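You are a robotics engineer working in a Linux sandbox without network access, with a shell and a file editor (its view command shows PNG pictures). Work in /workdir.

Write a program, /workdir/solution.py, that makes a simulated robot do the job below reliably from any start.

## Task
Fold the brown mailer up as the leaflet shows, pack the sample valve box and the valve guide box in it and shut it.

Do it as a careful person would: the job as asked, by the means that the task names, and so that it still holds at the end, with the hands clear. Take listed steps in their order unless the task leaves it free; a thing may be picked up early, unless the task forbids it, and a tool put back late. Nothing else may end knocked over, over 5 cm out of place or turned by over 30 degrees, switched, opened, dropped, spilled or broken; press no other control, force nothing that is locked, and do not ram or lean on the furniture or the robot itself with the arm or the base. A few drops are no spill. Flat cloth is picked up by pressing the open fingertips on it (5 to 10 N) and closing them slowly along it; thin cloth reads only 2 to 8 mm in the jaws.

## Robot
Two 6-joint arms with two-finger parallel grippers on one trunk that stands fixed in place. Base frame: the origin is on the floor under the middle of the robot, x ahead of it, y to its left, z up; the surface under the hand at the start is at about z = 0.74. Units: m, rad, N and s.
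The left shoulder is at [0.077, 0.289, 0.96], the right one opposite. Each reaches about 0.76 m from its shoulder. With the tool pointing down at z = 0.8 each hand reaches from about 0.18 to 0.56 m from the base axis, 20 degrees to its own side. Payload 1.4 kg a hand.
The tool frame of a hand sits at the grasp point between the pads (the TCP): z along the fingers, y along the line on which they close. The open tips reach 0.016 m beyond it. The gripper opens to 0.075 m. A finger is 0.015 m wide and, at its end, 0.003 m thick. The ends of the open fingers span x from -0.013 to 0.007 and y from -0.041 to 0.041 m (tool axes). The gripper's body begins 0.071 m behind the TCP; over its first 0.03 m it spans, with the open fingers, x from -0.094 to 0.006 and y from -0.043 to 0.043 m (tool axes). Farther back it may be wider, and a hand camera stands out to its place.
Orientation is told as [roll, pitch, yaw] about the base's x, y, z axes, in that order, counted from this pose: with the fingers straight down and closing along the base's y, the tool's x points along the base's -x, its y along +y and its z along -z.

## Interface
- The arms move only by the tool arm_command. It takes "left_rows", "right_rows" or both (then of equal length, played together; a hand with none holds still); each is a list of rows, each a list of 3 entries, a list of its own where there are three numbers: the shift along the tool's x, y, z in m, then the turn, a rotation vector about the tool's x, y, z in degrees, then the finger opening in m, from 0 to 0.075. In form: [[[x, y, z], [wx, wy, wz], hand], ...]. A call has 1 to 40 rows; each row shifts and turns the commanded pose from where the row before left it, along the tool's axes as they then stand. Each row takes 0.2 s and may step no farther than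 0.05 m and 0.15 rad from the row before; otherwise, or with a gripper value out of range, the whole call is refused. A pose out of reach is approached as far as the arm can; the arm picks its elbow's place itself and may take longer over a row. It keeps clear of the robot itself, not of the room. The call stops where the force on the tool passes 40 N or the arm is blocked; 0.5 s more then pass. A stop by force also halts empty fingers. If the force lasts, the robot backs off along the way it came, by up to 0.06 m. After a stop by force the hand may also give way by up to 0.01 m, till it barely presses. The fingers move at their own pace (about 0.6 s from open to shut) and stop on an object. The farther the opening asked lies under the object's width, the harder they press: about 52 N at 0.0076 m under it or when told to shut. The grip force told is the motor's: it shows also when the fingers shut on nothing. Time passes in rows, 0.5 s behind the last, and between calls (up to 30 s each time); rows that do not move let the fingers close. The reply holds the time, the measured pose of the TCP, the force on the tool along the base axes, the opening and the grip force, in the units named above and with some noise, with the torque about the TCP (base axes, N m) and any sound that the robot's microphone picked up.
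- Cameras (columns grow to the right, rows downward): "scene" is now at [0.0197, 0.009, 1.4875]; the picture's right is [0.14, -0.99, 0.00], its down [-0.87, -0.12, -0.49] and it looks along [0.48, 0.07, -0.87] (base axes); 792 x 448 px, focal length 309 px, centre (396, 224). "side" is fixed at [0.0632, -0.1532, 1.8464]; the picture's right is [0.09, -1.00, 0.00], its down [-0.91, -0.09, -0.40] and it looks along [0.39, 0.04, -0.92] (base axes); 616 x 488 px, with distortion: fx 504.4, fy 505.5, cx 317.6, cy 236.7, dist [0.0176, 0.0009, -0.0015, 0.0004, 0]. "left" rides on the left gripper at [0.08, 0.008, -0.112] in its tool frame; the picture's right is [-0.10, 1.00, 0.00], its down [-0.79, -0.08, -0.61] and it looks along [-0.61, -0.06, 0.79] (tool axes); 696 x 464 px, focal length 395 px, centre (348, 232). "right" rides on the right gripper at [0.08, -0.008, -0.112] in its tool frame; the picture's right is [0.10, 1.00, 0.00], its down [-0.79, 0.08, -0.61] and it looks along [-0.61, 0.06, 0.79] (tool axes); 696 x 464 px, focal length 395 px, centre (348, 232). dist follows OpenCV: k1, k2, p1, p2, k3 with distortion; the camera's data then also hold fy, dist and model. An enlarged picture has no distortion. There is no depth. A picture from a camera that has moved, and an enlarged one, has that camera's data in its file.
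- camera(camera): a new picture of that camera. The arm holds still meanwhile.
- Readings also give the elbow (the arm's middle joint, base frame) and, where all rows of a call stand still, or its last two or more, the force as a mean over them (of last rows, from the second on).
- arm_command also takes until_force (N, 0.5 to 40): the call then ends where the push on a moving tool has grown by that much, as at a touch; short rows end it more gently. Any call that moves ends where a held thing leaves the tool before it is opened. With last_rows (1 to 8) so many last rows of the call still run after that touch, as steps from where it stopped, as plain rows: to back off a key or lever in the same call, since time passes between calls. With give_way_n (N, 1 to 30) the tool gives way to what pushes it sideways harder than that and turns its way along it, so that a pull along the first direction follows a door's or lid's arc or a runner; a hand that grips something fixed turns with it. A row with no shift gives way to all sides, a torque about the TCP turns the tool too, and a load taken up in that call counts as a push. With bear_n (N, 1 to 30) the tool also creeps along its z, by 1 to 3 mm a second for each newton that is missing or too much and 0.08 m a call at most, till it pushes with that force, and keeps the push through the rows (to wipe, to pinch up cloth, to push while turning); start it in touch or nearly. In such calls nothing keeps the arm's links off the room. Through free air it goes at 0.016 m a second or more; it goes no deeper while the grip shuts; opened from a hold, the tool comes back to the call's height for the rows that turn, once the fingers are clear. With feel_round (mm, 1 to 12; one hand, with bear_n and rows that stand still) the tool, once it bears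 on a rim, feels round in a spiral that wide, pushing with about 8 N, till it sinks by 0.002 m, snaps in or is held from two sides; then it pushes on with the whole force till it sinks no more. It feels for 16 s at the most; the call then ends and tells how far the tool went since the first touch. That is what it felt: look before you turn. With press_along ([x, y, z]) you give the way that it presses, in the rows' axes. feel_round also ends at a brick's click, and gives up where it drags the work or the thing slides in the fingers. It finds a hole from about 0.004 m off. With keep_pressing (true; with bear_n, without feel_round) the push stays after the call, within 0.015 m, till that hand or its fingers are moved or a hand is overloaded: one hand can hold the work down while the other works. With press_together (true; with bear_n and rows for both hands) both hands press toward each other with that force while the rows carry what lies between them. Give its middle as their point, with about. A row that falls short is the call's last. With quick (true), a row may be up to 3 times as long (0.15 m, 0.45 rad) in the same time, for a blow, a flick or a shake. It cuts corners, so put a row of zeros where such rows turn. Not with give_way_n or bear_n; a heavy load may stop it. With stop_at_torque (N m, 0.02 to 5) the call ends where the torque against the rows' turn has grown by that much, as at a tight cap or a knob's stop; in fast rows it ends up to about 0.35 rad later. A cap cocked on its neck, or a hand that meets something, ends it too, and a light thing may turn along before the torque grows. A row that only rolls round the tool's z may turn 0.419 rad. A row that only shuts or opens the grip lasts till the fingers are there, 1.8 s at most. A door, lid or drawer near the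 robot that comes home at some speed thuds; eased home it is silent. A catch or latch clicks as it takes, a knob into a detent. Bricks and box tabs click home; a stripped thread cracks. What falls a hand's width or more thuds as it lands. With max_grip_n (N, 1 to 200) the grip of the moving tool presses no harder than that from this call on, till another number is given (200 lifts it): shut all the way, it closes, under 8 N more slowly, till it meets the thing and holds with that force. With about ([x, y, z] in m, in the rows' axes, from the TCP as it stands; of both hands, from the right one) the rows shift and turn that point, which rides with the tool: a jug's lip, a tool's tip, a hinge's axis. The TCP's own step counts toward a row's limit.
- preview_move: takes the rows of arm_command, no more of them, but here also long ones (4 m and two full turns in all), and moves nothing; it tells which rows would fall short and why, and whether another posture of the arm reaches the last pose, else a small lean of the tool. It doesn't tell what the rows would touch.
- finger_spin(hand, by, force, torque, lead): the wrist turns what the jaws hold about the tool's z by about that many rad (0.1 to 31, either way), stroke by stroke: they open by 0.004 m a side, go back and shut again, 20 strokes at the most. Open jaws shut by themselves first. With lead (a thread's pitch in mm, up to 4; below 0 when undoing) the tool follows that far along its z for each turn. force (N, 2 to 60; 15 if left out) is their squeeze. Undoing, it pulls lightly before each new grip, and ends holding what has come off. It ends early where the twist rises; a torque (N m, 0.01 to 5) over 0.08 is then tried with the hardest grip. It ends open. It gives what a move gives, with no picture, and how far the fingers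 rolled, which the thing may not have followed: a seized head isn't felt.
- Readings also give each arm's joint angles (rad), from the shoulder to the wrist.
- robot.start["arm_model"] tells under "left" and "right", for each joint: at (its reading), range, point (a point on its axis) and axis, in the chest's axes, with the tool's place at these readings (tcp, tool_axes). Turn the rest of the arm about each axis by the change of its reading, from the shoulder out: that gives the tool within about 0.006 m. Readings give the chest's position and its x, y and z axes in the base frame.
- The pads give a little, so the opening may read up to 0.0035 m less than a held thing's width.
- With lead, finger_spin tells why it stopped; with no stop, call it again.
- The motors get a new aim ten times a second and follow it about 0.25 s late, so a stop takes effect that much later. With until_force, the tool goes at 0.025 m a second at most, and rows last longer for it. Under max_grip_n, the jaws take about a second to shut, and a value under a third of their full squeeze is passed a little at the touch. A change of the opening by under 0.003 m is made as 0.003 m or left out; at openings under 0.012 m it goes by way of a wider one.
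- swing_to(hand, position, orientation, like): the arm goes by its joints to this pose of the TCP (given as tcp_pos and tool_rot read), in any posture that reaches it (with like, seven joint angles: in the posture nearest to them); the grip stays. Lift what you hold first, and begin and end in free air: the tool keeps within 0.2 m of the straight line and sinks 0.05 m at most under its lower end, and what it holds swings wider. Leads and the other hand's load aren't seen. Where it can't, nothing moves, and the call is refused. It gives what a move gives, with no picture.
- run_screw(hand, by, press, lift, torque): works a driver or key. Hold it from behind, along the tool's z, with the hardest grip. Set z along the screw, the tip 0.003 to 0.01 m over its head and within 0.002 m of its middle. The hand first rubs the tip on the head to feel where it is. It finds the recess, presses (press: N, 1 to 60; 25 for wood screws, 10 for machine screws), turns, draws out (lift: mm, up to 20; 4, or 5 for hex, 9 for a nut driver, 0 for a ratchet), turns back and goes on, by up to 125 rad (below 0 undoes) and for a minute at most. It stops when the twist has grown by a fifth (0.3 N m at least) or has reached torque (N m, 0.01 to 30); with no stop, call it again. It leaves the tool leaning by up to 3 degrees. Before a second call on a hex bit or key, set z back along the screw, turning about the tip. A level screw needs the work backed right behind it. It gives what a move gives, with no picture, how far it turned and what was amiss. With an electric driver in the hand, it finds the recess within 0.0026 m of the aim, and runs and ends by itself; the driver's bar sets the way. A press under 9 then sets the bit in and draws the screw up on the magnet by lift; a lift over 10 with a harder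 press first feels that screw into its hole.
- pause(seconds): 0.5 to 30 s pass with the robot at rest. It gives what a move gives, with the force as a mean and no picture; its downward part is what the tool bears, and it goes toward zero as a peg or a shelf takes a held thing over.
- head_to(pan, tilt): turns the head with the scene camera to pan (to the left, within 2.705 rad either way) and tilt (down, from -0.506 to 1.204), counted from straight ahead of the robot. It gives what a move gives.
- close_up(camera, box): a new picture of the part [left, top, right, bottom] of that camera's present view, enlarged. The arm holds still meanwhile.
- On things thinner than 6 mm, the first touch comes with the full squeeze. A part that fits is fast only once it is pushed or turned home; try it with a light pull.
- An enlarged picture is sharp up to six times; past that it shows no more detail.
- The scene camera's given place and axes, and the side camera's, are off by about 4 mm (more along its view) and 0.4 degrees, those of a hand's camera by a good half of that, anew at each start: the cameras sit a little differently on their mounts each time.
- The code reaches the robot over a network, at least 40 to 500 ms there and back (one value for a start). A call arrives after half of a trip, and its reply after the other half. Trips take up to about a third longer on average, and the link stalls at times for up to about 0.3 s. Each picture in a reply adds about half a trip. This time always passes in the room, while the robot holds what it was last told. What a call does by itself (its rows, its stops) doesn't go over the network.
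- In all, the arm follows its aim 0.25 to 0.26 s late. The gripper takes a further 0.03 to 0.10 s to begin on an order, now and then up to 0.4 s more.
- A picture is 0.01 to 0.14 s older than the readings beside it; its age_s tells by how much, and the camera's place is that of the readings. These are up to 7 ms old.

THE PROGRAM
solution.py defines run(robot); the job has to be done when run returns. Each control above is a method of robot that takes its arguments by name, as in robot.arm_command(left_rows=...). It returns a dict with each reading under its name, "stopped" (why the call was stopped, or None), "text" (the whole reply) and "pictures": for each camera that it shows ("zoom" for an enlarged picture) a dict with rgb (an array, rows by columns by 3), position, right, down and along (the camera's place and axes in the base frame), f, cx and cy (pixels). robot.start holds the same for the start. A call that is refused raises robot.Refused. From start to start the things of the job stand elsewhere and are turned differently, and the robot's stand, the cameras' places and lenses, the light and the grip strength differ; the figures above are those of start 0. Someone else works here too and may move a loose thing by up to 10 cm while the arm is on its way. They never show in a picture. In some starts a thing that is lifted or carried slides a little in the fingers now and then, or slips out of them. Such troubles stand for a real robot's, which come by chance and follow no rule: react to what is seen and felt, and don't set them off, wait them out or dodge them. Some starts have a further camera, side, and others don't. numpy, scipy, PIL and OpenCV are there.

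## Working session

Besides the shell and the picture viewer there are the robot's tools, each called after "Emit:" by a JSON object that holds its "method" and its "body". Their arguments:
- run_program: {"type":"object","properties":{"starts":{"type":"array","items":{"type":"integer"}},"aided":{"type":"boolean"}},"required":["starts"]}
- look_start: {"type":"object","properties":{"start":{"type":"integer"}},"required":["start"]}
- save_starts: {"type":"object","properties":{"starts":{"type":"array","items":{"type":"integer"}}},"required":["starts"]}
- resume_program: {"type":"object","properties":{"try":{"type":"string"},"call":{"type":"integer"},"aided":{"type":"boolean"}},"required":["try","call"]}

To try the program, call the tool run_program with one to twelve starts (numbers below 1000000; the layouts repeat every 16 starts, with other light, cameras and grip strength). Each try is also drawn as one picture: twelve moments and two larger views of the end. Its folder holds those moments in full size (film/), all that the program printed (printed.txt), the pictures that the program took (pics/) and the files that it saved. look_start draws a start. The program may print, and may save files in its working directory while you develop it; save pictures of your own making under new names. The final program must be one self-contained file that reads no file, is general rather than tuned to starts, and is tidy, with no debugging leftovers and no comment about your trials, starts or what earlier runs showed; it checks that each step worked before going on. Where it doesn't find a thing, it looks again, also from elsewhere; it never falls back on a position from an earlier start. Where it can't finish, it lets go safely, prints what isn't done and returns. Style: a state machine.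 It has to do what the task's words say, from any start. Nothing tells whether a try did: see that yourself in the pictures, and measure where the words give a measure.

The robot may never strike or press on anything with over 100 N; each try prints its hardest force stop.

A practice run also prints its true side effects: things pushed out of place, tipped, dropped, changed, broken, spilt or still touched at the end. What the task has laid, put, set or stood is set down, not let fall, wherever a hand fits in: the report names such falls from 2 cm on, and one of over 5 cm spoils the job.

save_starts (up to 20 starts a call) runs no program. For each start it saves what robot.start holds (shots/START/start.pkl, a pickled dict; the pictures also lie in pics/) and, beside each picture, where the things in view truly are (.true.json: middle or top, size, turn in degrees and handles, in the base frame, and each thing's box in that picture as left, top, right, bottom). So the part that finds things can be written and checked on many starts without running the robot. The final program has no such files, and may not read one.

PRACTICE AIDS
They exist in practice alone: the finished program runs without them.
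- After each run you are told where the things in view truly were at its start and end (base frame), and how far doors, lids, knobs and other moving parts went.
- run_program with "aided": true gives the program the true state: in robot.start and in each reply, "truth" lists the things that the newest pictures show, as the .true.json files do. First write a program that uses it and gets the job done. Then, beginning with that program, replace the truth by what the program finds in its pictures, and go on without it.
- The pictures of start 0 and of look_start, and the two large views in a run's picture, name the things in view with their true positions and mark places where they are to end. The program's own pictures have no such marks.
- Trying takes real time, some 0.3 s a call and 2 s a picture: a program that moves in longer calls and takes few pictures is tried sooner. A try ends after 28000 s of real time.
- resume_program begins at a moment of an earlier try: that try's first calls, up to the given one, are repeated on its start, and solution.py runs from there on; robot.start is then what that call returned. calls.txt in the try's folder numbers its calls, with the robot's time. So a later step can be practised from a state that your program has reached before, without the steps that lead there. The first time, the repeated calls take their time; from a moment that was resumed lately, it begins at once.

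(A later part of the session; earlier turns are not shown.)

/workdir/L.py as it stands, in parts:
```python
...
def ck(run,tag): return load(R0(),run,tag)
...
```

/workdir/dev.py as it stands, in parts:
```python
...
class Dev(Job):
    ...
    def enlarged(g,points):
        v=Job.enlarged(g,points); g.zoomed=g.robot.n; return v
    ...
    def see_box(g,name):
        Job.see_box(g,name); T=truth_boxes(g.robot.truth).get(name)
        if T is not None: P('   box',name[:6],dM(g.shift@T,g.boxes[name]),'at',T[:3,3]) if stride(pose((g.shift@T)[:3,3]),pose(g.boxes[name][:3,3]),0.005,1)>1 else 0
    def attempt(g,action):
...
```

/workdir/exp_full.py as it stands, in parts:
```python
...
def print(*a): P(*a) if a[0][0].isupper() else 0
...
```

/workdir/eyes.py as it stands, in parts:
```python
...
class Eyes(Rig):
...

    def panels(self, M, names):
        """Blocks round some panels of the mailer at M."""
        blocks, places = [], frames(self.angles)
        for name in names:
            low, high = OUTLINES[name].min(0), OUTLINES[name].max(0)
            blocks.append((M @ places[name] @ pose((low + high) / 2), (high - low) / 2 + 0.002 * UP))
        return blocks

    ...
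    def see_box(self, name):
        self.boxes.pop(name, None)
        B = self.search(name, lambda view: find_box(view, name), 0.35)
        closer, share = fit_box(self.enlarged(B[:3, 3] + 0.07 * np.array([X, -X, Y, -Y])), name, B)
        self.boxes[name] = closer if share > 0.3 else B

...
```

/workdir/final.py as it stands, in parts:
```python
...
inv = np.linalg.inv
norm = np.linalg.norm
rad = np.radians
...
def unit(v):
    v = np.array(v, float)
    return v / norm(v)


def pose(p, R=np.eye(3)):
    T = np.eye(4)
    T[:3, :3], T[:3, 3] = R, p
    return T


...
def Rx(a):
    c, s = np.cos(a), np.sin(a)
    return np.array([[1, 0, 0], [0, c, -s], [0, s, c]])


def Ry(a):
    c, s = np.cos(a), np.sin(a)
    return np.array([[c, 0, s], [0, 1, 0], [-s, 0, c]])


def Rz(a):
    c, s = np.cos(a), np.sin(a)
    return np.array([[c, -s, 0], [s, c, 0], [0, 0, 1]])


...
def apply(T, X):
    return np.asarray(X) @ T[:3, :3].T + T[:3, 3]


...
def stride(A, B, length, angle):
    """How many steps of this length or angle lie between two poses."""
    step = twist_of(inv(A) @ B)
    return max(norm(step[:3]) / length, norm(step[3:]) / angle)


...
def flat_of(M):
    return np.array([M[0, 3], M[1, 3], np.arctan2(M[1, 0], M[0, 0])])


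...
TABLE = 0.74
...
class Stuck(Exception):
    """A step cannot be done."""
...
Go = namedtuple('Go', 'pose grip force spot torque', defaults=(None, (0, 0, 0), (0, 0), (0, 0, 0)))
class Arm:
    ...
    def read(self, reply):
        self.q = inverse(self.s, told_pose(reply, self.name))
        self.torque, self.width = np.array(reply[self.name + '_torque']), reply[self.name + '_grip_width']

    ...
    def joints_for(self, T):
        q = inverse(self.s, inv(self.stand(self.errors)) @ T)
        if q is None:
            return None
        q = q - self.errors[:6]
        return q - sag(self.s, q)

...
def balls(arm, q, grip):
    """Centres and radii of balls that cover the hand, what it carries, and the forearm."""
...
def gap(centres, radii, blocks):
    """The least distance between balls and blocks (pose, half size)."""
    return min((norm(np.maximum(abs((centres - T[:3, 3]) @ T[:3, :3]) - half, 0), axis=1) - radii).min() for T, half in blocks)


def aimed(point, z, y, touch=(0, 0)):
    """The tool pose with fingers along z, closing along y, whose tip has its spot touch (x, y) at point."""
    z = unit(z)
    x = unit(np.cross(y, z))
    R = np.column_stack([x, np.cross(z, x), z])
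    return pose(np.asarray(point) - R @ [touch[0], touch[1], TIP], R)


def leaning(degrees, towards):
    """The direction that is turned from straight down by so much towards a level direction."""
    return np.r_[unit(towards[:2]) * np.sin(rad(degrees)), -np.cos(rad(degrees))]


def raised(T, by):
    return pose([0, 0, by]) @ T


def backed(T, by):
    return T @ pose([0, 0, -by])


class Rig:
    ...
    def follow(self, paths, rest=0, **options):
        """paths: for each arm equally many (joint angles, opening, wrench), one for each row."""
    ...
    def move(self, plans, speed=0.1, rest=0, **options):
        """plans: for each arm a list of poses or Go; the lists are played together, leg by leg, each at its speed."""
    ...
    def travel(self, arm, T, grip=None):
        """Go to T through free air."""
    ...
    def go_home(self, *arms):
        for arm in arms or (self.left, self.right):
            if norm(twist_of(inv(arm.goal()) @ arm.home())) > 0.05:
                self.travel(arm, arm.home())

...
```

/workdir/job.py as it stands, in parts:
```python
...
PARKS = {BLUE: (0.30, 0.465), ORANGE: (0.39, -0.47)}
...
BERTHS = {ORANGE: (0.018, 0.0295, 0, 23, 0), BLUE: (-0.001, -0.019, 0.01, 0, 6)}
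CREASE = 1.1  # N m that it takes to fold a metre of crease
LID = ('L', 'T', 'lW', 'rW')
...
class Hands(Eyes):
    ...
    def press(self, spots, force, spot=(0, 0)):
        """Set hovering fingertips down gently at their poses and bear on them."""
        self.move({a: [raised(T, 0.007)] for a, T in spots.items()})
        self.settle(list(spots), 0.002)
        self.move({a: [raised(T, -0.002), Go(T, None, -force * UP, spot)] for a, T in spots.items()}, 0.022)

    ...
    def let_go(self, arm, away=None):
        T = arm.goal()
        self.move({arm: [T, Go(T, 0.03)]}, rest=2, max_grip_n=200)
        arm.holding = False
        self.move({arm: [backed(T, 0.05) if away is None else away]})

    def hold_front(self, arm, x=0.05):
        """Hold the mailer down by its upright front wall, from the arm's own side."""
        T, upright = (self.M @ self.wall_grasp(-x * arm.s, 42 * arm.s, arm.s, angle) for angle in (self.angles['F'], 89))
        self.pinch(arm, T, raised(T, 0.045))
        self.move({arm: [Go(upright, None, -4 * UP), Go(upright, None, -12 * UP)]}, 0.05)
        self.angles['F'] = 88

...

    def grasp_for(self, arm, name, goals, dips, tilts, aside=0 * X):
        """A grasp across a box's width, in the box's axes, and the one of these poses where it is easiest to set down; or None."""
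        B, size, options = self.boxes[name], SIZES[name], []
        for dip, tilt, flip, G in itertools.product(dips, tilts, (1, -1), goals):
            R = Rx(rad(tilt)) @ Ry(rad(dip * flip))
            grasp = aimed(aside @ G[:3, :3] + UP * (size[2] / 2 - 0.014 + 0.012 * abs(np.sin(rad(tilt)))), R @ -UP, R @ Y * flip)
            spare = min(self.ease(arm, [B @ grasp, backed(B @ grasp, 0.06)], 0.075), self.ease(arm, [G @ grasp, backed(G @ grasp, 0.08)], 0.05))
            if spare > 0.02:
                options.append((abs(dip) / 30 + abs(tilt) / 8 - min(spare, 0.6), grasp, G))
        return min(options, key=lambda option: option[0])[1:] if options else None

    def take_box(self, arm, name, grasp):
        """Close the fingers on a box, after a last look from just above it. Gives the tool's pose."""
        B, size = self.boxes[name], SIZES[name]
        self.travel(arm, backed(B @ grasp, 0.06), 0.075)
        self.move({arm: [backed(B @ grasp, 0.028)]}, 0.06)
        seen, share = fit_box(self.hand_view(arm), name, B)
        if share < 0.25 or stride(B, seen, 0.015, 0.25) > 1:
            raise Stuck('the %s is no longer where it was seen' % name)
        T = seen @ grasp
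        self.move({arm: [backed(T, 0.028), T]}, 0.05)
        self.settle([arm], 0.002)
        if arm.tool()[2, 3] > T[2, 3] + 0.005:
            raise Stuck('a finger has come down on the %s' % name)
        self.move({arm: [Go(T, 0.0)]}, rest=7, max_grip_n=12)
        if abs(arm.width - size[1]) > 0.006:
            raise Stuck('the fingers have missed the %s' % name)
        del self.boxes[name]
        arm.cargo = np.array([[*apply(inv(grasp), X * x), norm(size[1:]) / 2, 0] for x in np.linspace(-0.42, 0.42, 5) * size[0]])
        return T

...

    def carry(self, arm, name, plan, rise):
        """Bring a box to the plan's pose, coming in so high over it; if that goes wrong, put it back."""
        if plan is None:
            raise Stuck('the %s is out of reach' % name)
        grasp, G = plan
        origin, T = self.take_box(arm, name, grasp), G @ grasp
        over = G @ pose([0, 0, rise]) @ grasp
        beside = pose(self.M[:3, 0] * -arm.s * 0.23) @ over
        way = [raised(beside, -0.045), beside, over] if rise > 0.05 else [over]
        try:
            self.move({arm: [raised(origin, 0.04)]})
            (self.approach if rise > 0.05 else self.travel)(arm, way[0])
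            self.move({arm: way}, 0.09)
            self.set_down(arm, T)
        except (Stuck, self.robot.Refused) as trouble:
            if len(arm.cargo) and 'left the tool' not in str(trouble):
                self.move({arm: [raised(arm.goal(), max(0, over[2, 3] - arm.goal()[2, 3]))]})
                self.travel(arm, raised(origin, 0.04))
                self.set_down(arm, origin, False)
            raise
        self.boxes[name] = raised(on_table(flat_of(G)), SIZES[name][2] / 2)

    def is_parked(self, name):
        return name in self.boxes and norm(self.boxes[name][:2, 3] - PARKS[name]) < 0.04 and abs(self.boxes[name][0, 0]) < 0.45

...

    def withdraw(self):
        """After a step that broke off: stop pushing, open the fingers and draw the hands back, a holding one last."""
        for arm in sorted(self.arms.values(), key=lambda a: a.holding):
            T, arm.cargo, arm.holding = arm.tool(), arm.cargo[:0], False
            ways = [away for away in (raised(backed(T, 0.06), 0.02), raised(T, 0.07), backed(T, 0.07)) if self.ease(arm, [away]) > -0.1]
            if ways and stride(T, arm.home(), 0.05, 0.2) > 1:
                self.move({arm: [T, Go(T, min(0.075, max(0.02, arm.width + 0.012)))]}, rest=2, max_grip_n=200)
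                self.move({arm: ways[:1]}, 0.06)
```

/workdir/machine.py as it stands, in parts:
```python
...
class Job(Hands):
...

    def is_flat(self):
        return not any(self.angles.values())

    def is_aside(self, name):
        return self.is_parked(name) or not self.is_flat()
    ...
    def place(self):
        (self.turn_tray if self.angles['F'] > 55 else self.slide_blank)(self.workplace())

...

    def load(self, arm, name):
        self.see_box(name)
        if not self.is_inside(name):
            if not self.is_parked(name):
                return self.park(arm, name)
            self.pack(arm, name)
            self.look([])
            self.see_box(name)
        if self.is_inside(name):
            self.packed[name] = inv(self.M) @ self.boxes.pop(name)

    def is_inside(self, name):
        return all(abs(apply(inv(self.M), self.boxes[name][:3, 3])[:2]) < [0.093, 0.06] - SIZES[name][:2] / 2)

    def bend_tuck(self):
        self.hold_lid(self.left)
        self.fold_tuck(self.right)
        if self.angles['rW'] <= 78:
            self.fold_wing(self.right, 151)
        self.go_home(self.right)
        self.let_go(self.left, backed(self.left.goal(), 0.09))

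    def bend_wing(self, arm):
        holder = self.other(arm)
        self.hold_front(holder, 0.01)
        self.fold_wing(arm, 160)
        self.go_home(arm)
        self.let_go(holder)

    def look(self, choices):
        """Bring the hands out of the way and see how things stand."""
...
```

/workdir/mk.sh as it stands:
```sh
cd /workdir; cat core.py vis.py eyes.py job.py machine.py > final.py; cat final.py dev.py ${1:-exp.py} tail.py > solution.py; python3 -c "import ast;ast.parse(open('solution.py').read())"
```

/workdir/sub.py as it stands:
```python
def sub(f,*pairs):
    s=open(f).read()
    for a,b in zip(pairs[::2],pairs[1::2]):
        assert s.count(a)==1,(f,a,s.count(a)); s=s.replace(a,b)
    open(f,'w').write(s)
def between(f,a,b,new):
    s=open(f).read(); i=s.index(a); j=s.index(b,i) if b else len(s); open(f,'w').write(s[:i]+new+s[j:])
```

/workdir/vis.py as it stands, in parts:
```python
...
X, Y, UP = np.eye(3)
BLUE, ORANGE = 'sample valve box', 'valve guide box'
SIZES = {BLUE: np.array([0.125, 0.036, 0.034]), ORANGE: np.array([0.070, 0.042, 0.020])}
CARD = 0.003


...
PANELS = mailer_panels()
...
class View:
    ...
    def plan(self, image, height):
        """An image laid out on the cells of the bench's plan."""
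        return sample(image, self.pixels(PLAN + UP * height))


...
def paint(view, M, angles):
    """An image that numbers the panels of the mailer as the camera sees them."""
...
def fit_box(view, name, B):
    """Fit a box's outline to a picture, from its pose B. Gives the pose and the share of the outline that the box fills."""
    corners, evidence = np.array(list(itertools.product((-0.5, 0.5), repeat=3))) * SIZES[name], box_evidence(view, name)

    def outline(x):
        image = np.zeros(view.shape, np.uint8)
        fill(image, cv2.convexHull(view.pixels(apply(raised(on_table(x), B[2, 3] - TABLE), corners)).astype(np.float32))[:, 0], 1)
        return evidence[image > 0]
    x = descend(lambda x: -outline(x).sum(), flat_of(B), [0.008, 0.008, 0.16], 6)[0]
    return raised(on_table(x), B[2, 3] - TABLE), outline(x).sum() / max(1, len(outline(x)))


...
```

View /tmp/a.png

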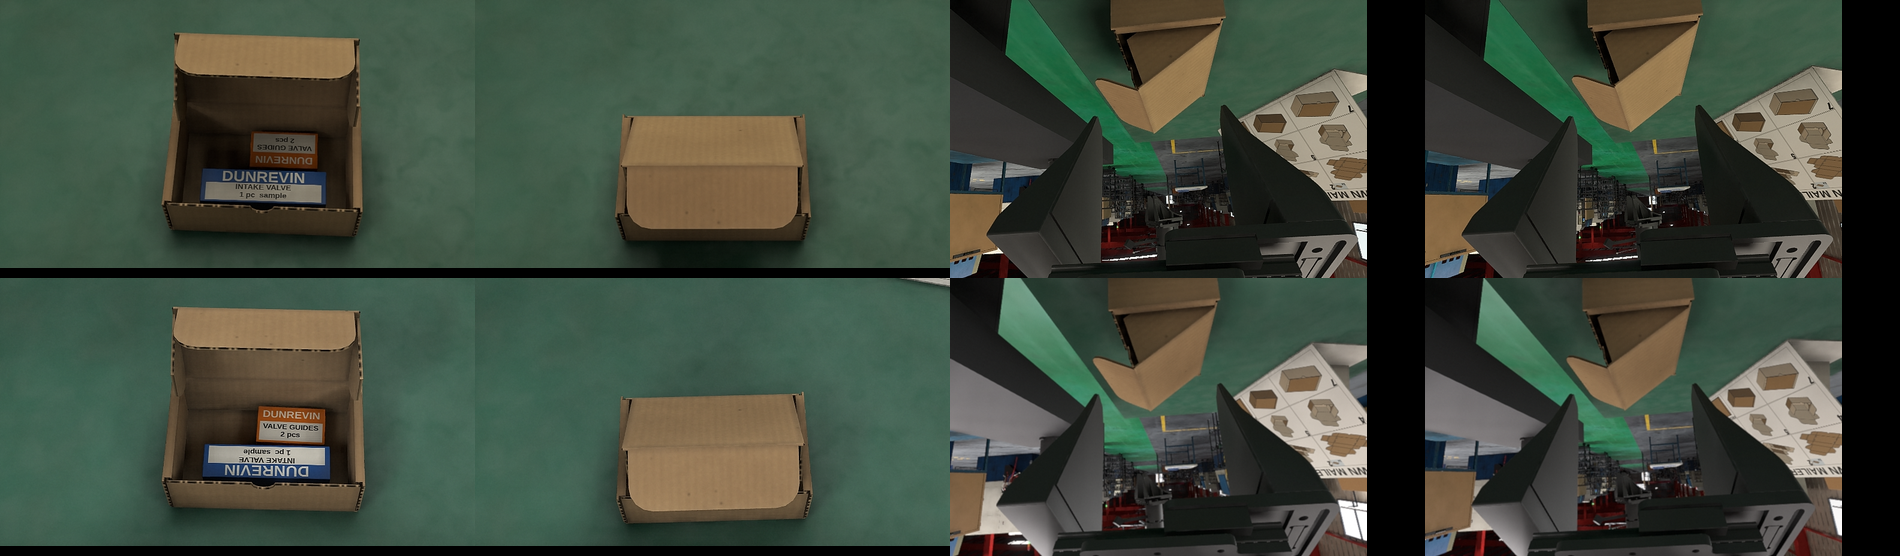

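```bash
cd /workdir; cp job.py job_ctx8.py; cat > /tmp/e.py <<'E'
exec(open('/workdir/sub.py').read())
between('job.py',"    def grasp_for(","    def take_box(",'''    def freedom(self, arm, poses, grip):
        """How easily the arm takes these poses without meeting the folded mailer: under zero, it cannot."""
        ease = self.ease(arm, poses, grip)
        if ease <= 0 or self.is_flat():
            return ease
        walls = self.panels(self.M, list(PANELS)[1:])
        return min(ease, 10 * min(gap(*balls(arm, arm.joints_for(T), grip), walls) for T in poses))

    def plans(self, arm, name, goals, dips, tilts, along=0):
        """Ways to carry a box: how awkward each is, a grasp across its width in its axes, and one of these poses to set it down in."""
        B, size, plans = self.boxes[name], SIZES[name], []
        for dip, tilt, flip in itertools.product(dips, tilts, (1, -1)):
            R = Rx(rad(tilt)) @ Ry(rad(dip * flip))
            grasp = aimed([along, 0, size[2] / 2 - 0.014 + 0.012 * abs(np.sin(rad(tilt)))], R @ -UP, R @ Y * flip)
            freedom = self.freedom(arm, [B @ grasp, backed(B @ grasp, 0.06)], size[1] + LEEWAY)
            for G in goals if freedom > 0.02 else ():
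                spare = min(freedom, self.ease(arm, [G @ grasp, backed(G @ grasp, 0.08)], 0.05), 0.6)
                if spare > 0.02:
                    plans.append((abs(dip) / 30 + abs(tilt) / 8 - spare, grasp, G))
        return plans

''')
sub('job.py',"self.travel(arm, backed(B @ grasp, 0.06), 0.075)","self.travel(arm, backed(B @ grasp, 0.06), size[1] + LEEWAY)",
"CREASE = 1.1","LEEWAY = 0.028  # how much wider than a box the fingers come down round it\nCREASE = 1.1",
"""    def carry(self, arm, name, plan, rise):
        \"\"\"Bring a box to the plan's pose, coming in so high over it; if that goes wrong, put it back.\"\"\"
        if plan is None:
            raise Stuck('the %s is out of reach' % name)
        grasp, G = plan
""","""    def carry(self, arm, name, plans, rise):
        \"\"\"Carry a box by the easiest plan, coming in so high over its goal; if that goes wrong, put it back.\"\"\"
        _, grasp, G = min(plans, key=lambda plan: plan[0])
""")
between('job.py',"    def is_parked(","    def withdraw(",'''    def drag(self, arm, name, to):
        """Bear on a box with the shut fingertips and slide it towards a place."""
        top = self.boxes[name][:3, 3] + UP * SIZES[name][2] / 2
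        shift = (to - top) * [1, 1, 0]
        shift *= min(1, 0.08 / norm(shift))
        hands = [aimed(top, leaning(lean, Rz(a) @ X), Rz(a + roll) @ Y)
                 for lean in (0, 20, 35) for a in np.arange(8) * np.pi / 4 for roll in np.arange(4) * np.pi / 2]
        freedom, T = max(((self.freedom(arm, [U for V in (T, pose(shift) @ T) for U in (V, raised(V, 0.07))], 0.0), T) for T in hands),
                         key=lambda option: option[0])
        if freedom <= 0:
            raise Stuck('the %s is out of reach' % name)
        self.travel(arm, raised(T, 0.07), 0.0)
        self.press({arm: T}, 4)
        self.move({arm: [Go(pose(shift) @ T, None, 1.5 * unit(shift) - 4 * UP)]}, 0.04, rest=1)
        self.move({arm: [pose(shift) @ T, raised(pose(shift) @ T, 0.07)]})
        self.boxes[name] = pose(shift) @ self.boxes[name]

    def is_parked(self, name):
        return name in self.boxes and norm(self.boxes[name][:2, 3] - PARKS[name]) < 0.04 and abs(self.boxes[name][0, 0]) < 0.45

    def park(self, arm, name):
        """Set a box aside, lying along the bench if the grasp allows it; where the fingers do not get round it, slide it."""
        self.see_box(name)
        goals = [pose([*PARKS[name], TABLE + SIZES[name][2] / 2], Rz(a)) for a in np.arange(0, 2 * np.pi, np.pi / 8)]
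        leans = (0, 15, -15, 30, -30, -45), (0, 12, -12, 24, -24)
        if plans := self.plans(arm, name, goals[4::8], *leans) or self.plans(arm, name, goals, *leans):
            self.carry(arm, name, plans, 0.04)
        else:
            self.drag(arm, name, goals[0][:3, 3])

    def pack(self, arm, name):
        """Set a box into the tray, clear of the one that is in it, and tipped about its length so that the hand clears the lid."""
        (_, width, height), (x, y, along, tip, dip) = SIZES[name], BERTHS[name]
        for other, B in self.packed.items():
            y = max(y - 0.004, min(y, B[1, 3] - (width + SIZES[other][1]) / 2 - 0.005))
        edge = np.sign(tip) * width / 2
        G = self.M @ pose([x, y - edge, CARD], Rx(rad(tip))) @ pose([0, edge, height / 2])
        ends = (G, along), (G @ pose([0, 0, 0], Rz(np.pi)), -along)
        if plans := [plan for goal, along in ends for plan in self.plans(arm, name, [goal], [dip], [0], along)]:
            self.carry(arm, name, plans, 0.092)
        else:
            self.park(arm, name)

''')
between('machine.py',"    def load(","    def bend_tuck(",'''    def load(self, arm, name):
        self.see_box(name)
        if not self.is_inside(name):
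            self.pack(arm, name)
            self.look([])
            self.see_box(name)
        if self.is_inside(name) and not self.is_stowed(name):
            self.stow(arm, name)
            self.look([])
            self.see_box(name)
        if self.is_inside(name):
            self.packed[name] = inv(self.M) @ self.boxes.pop(name)

    def is_inside(self, name):
        return all(abs(apply(inv(self.M), self.boxes[name][:3, 3])[:2]) < [0.093, 0.06] - SIZES[name][:2] / 2)

    def is_stowed(self, name):
        """Whether a box in the tray leaves room for the lid's flaps and for the box that is to follow."""
        x, y, _ = apply(inv(self.M) @ self.boxes[name], CORNERS * SIZES[name]).T
        return abs(x).max() < 0.074 and y.min() > (0.0 if name == ORANGE else -0.049)

    def stow(self, arm, name):
        holder = self.other(arm)
        self.hold_front(holder, 0.06)
        self.drag(arm, name, apply(self.M, [*BERTHS[name][:2], 0]))
        self.go_home(arm)
        self.let_go(holder)

''')
sub('machine.py',"""    def is_flat(self):
        return not any(self.angles.values())

""","")
sub('eyes.py',"    def panels(self","""    def is_flat(self):
        return not any(self.angles.values())

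    def panels(self""",
"""        closer, share = fit_box(self.enlarged(B[:3, 3] + 0.07 * np.array([X, -X, Y, -Y])), name, B)
""","""        view = self.enlarged(B[:3, 3] + 0.07 * np.array([X, -X, Y, -Y]))
        if not self.is_flat():  # the front wall may hide part of it
            view.card &= paint(view, self.M, self.angles) != 1 + list(PANELS).index('F')
        closer, share = fit_box(view, name, B)
""")
sub('vis.py',"CARD = 0.003\n","CORNERS = np.array(list(itertools.product((-0.5, 0.5), repeat=3)))\nCARD = 0.003\n",
"np.array(list(itertools.product((-0.5, 0.5), repeat=3))) * SIZES[name], box_evidence","CORNERS * SIZES[name], box_evidence")
sub('dev.py',"T[:3,3]) if stride(pose((g.shift@T)[:3,3]),pose(g.boxes[name][:3,3]),0.005,1)>1 else 0","T[:3,3]) if stride(pose((g.shift@T)[:3,3]),pose(g.boxes[name][:3,3]),0.004,1)>1 else 0")
E
python3 /tmp/e.py; sh mk.sh exp_full.py; for s in 11 12 13 14; do python3 fake.py $s | grep -i -E "broke|done|EXC|shut\." | cut -c1-150; done
cat > /tmp/q.py <<'E'
exec(open('/workdir/L.py').read())
g=ck('059_start2',382); print(flat_of(g.M))
def kind(name,arm,X_,Y_,a):
    g.boxes[name]=g.M@pose([X_,Y_,SIZES[name][2]/2],Rz(rad(a))); o=[]
    g.carry=lambda arm,name,plans,rise:o.append('P' if rise>0.05 else 'k'); g.see_box=lambda n:0
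    g.travel=g.press=lambda *a,**k:0; g.move=lambda *a,**k:o.append('d')
    try:
        g.drag(arm,name,apply(g.M,[*BERTHS[name][:2],0])) if g.is_inside(name) else g.pack(arm,name)
    except Stuck: return '-'
    return o[0]
for name,arm,s in((ORANGE,g.right,1),(BLUE,g.left,-1)):
    for a in (0,30,90):
        print(name[:6],a,' '.join('%d:%s'%(x,kind(name,arm,s*x/1000,-0.015,a)) for x in ((0,20,45) if s>0 else (0,15))+(120,135,150,170,200,250)))
E
time python3 /tmp/q.py
```

```text
The mailer is folded, packed and shut.
The mailer is folded, packed and shut.
The mailer is folded, packed and shut.
The mailer is folded, packed and shut.
[ 0.381  0.006 -1.589]
valve  0 0:- 20:- 45:- 120:k 135:k 150:k 170:P 200:P 250:P
valve  30 0:- 20:- 45:- 120:d 135:k 150:k 170:P 200:P 250:P
valve  90 0:- 20:- 45:- 120:d 135:d 150:k 170:k 200:P 250:P
sample 0 0:d 15:d 120:P 135:P 150:P 170:P 200:P 250:P
sample 30 0:d 15:d 120:d 135:k 150:k 170:k 200:k 250:P
sample 90 0:d 15:d 120:d 135:d 150:k 170:k 200:k 250:P
real	0m5.779s
user	0m5.882s
sys	0m0.032s
```

```bash
cd /workdir; ls; wc -l core.py vis.py eyes.py job.py machine.py final.py dev.py
```

```text
L.py
cal_all.pkl
core.py
dev.py
dev_old.py
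errors.pkl
exp.py
exp1.py
exp_full.py
eyes.py
fake.py
fake_old.py
final.py
geo.py
job.py
job_ctx6.py
job_ctx7.py
job_ctx8.py
job_old.py
kin.py
last.sh
lib0.py
lv.py
machine.py
mk.sh
mont.py
pics
reach.py
rect.py
rs.sh
rt.py
runs
shots
sm.sh
solution.py
start0
sub.py
t1.py
t10.py
t2.py
t3.py
t4.py
t5.py
t6.py
t7.py
t8.py
t9.py
tail.py
v.sh
vb.py
vis.py
vis_old.py
vt.py
   468 core.py
   333 vis.py
   151 eyes.py
   490 job.py
   203 machine.py
  1645 final.py
   105 dev.py
  3395 total
```

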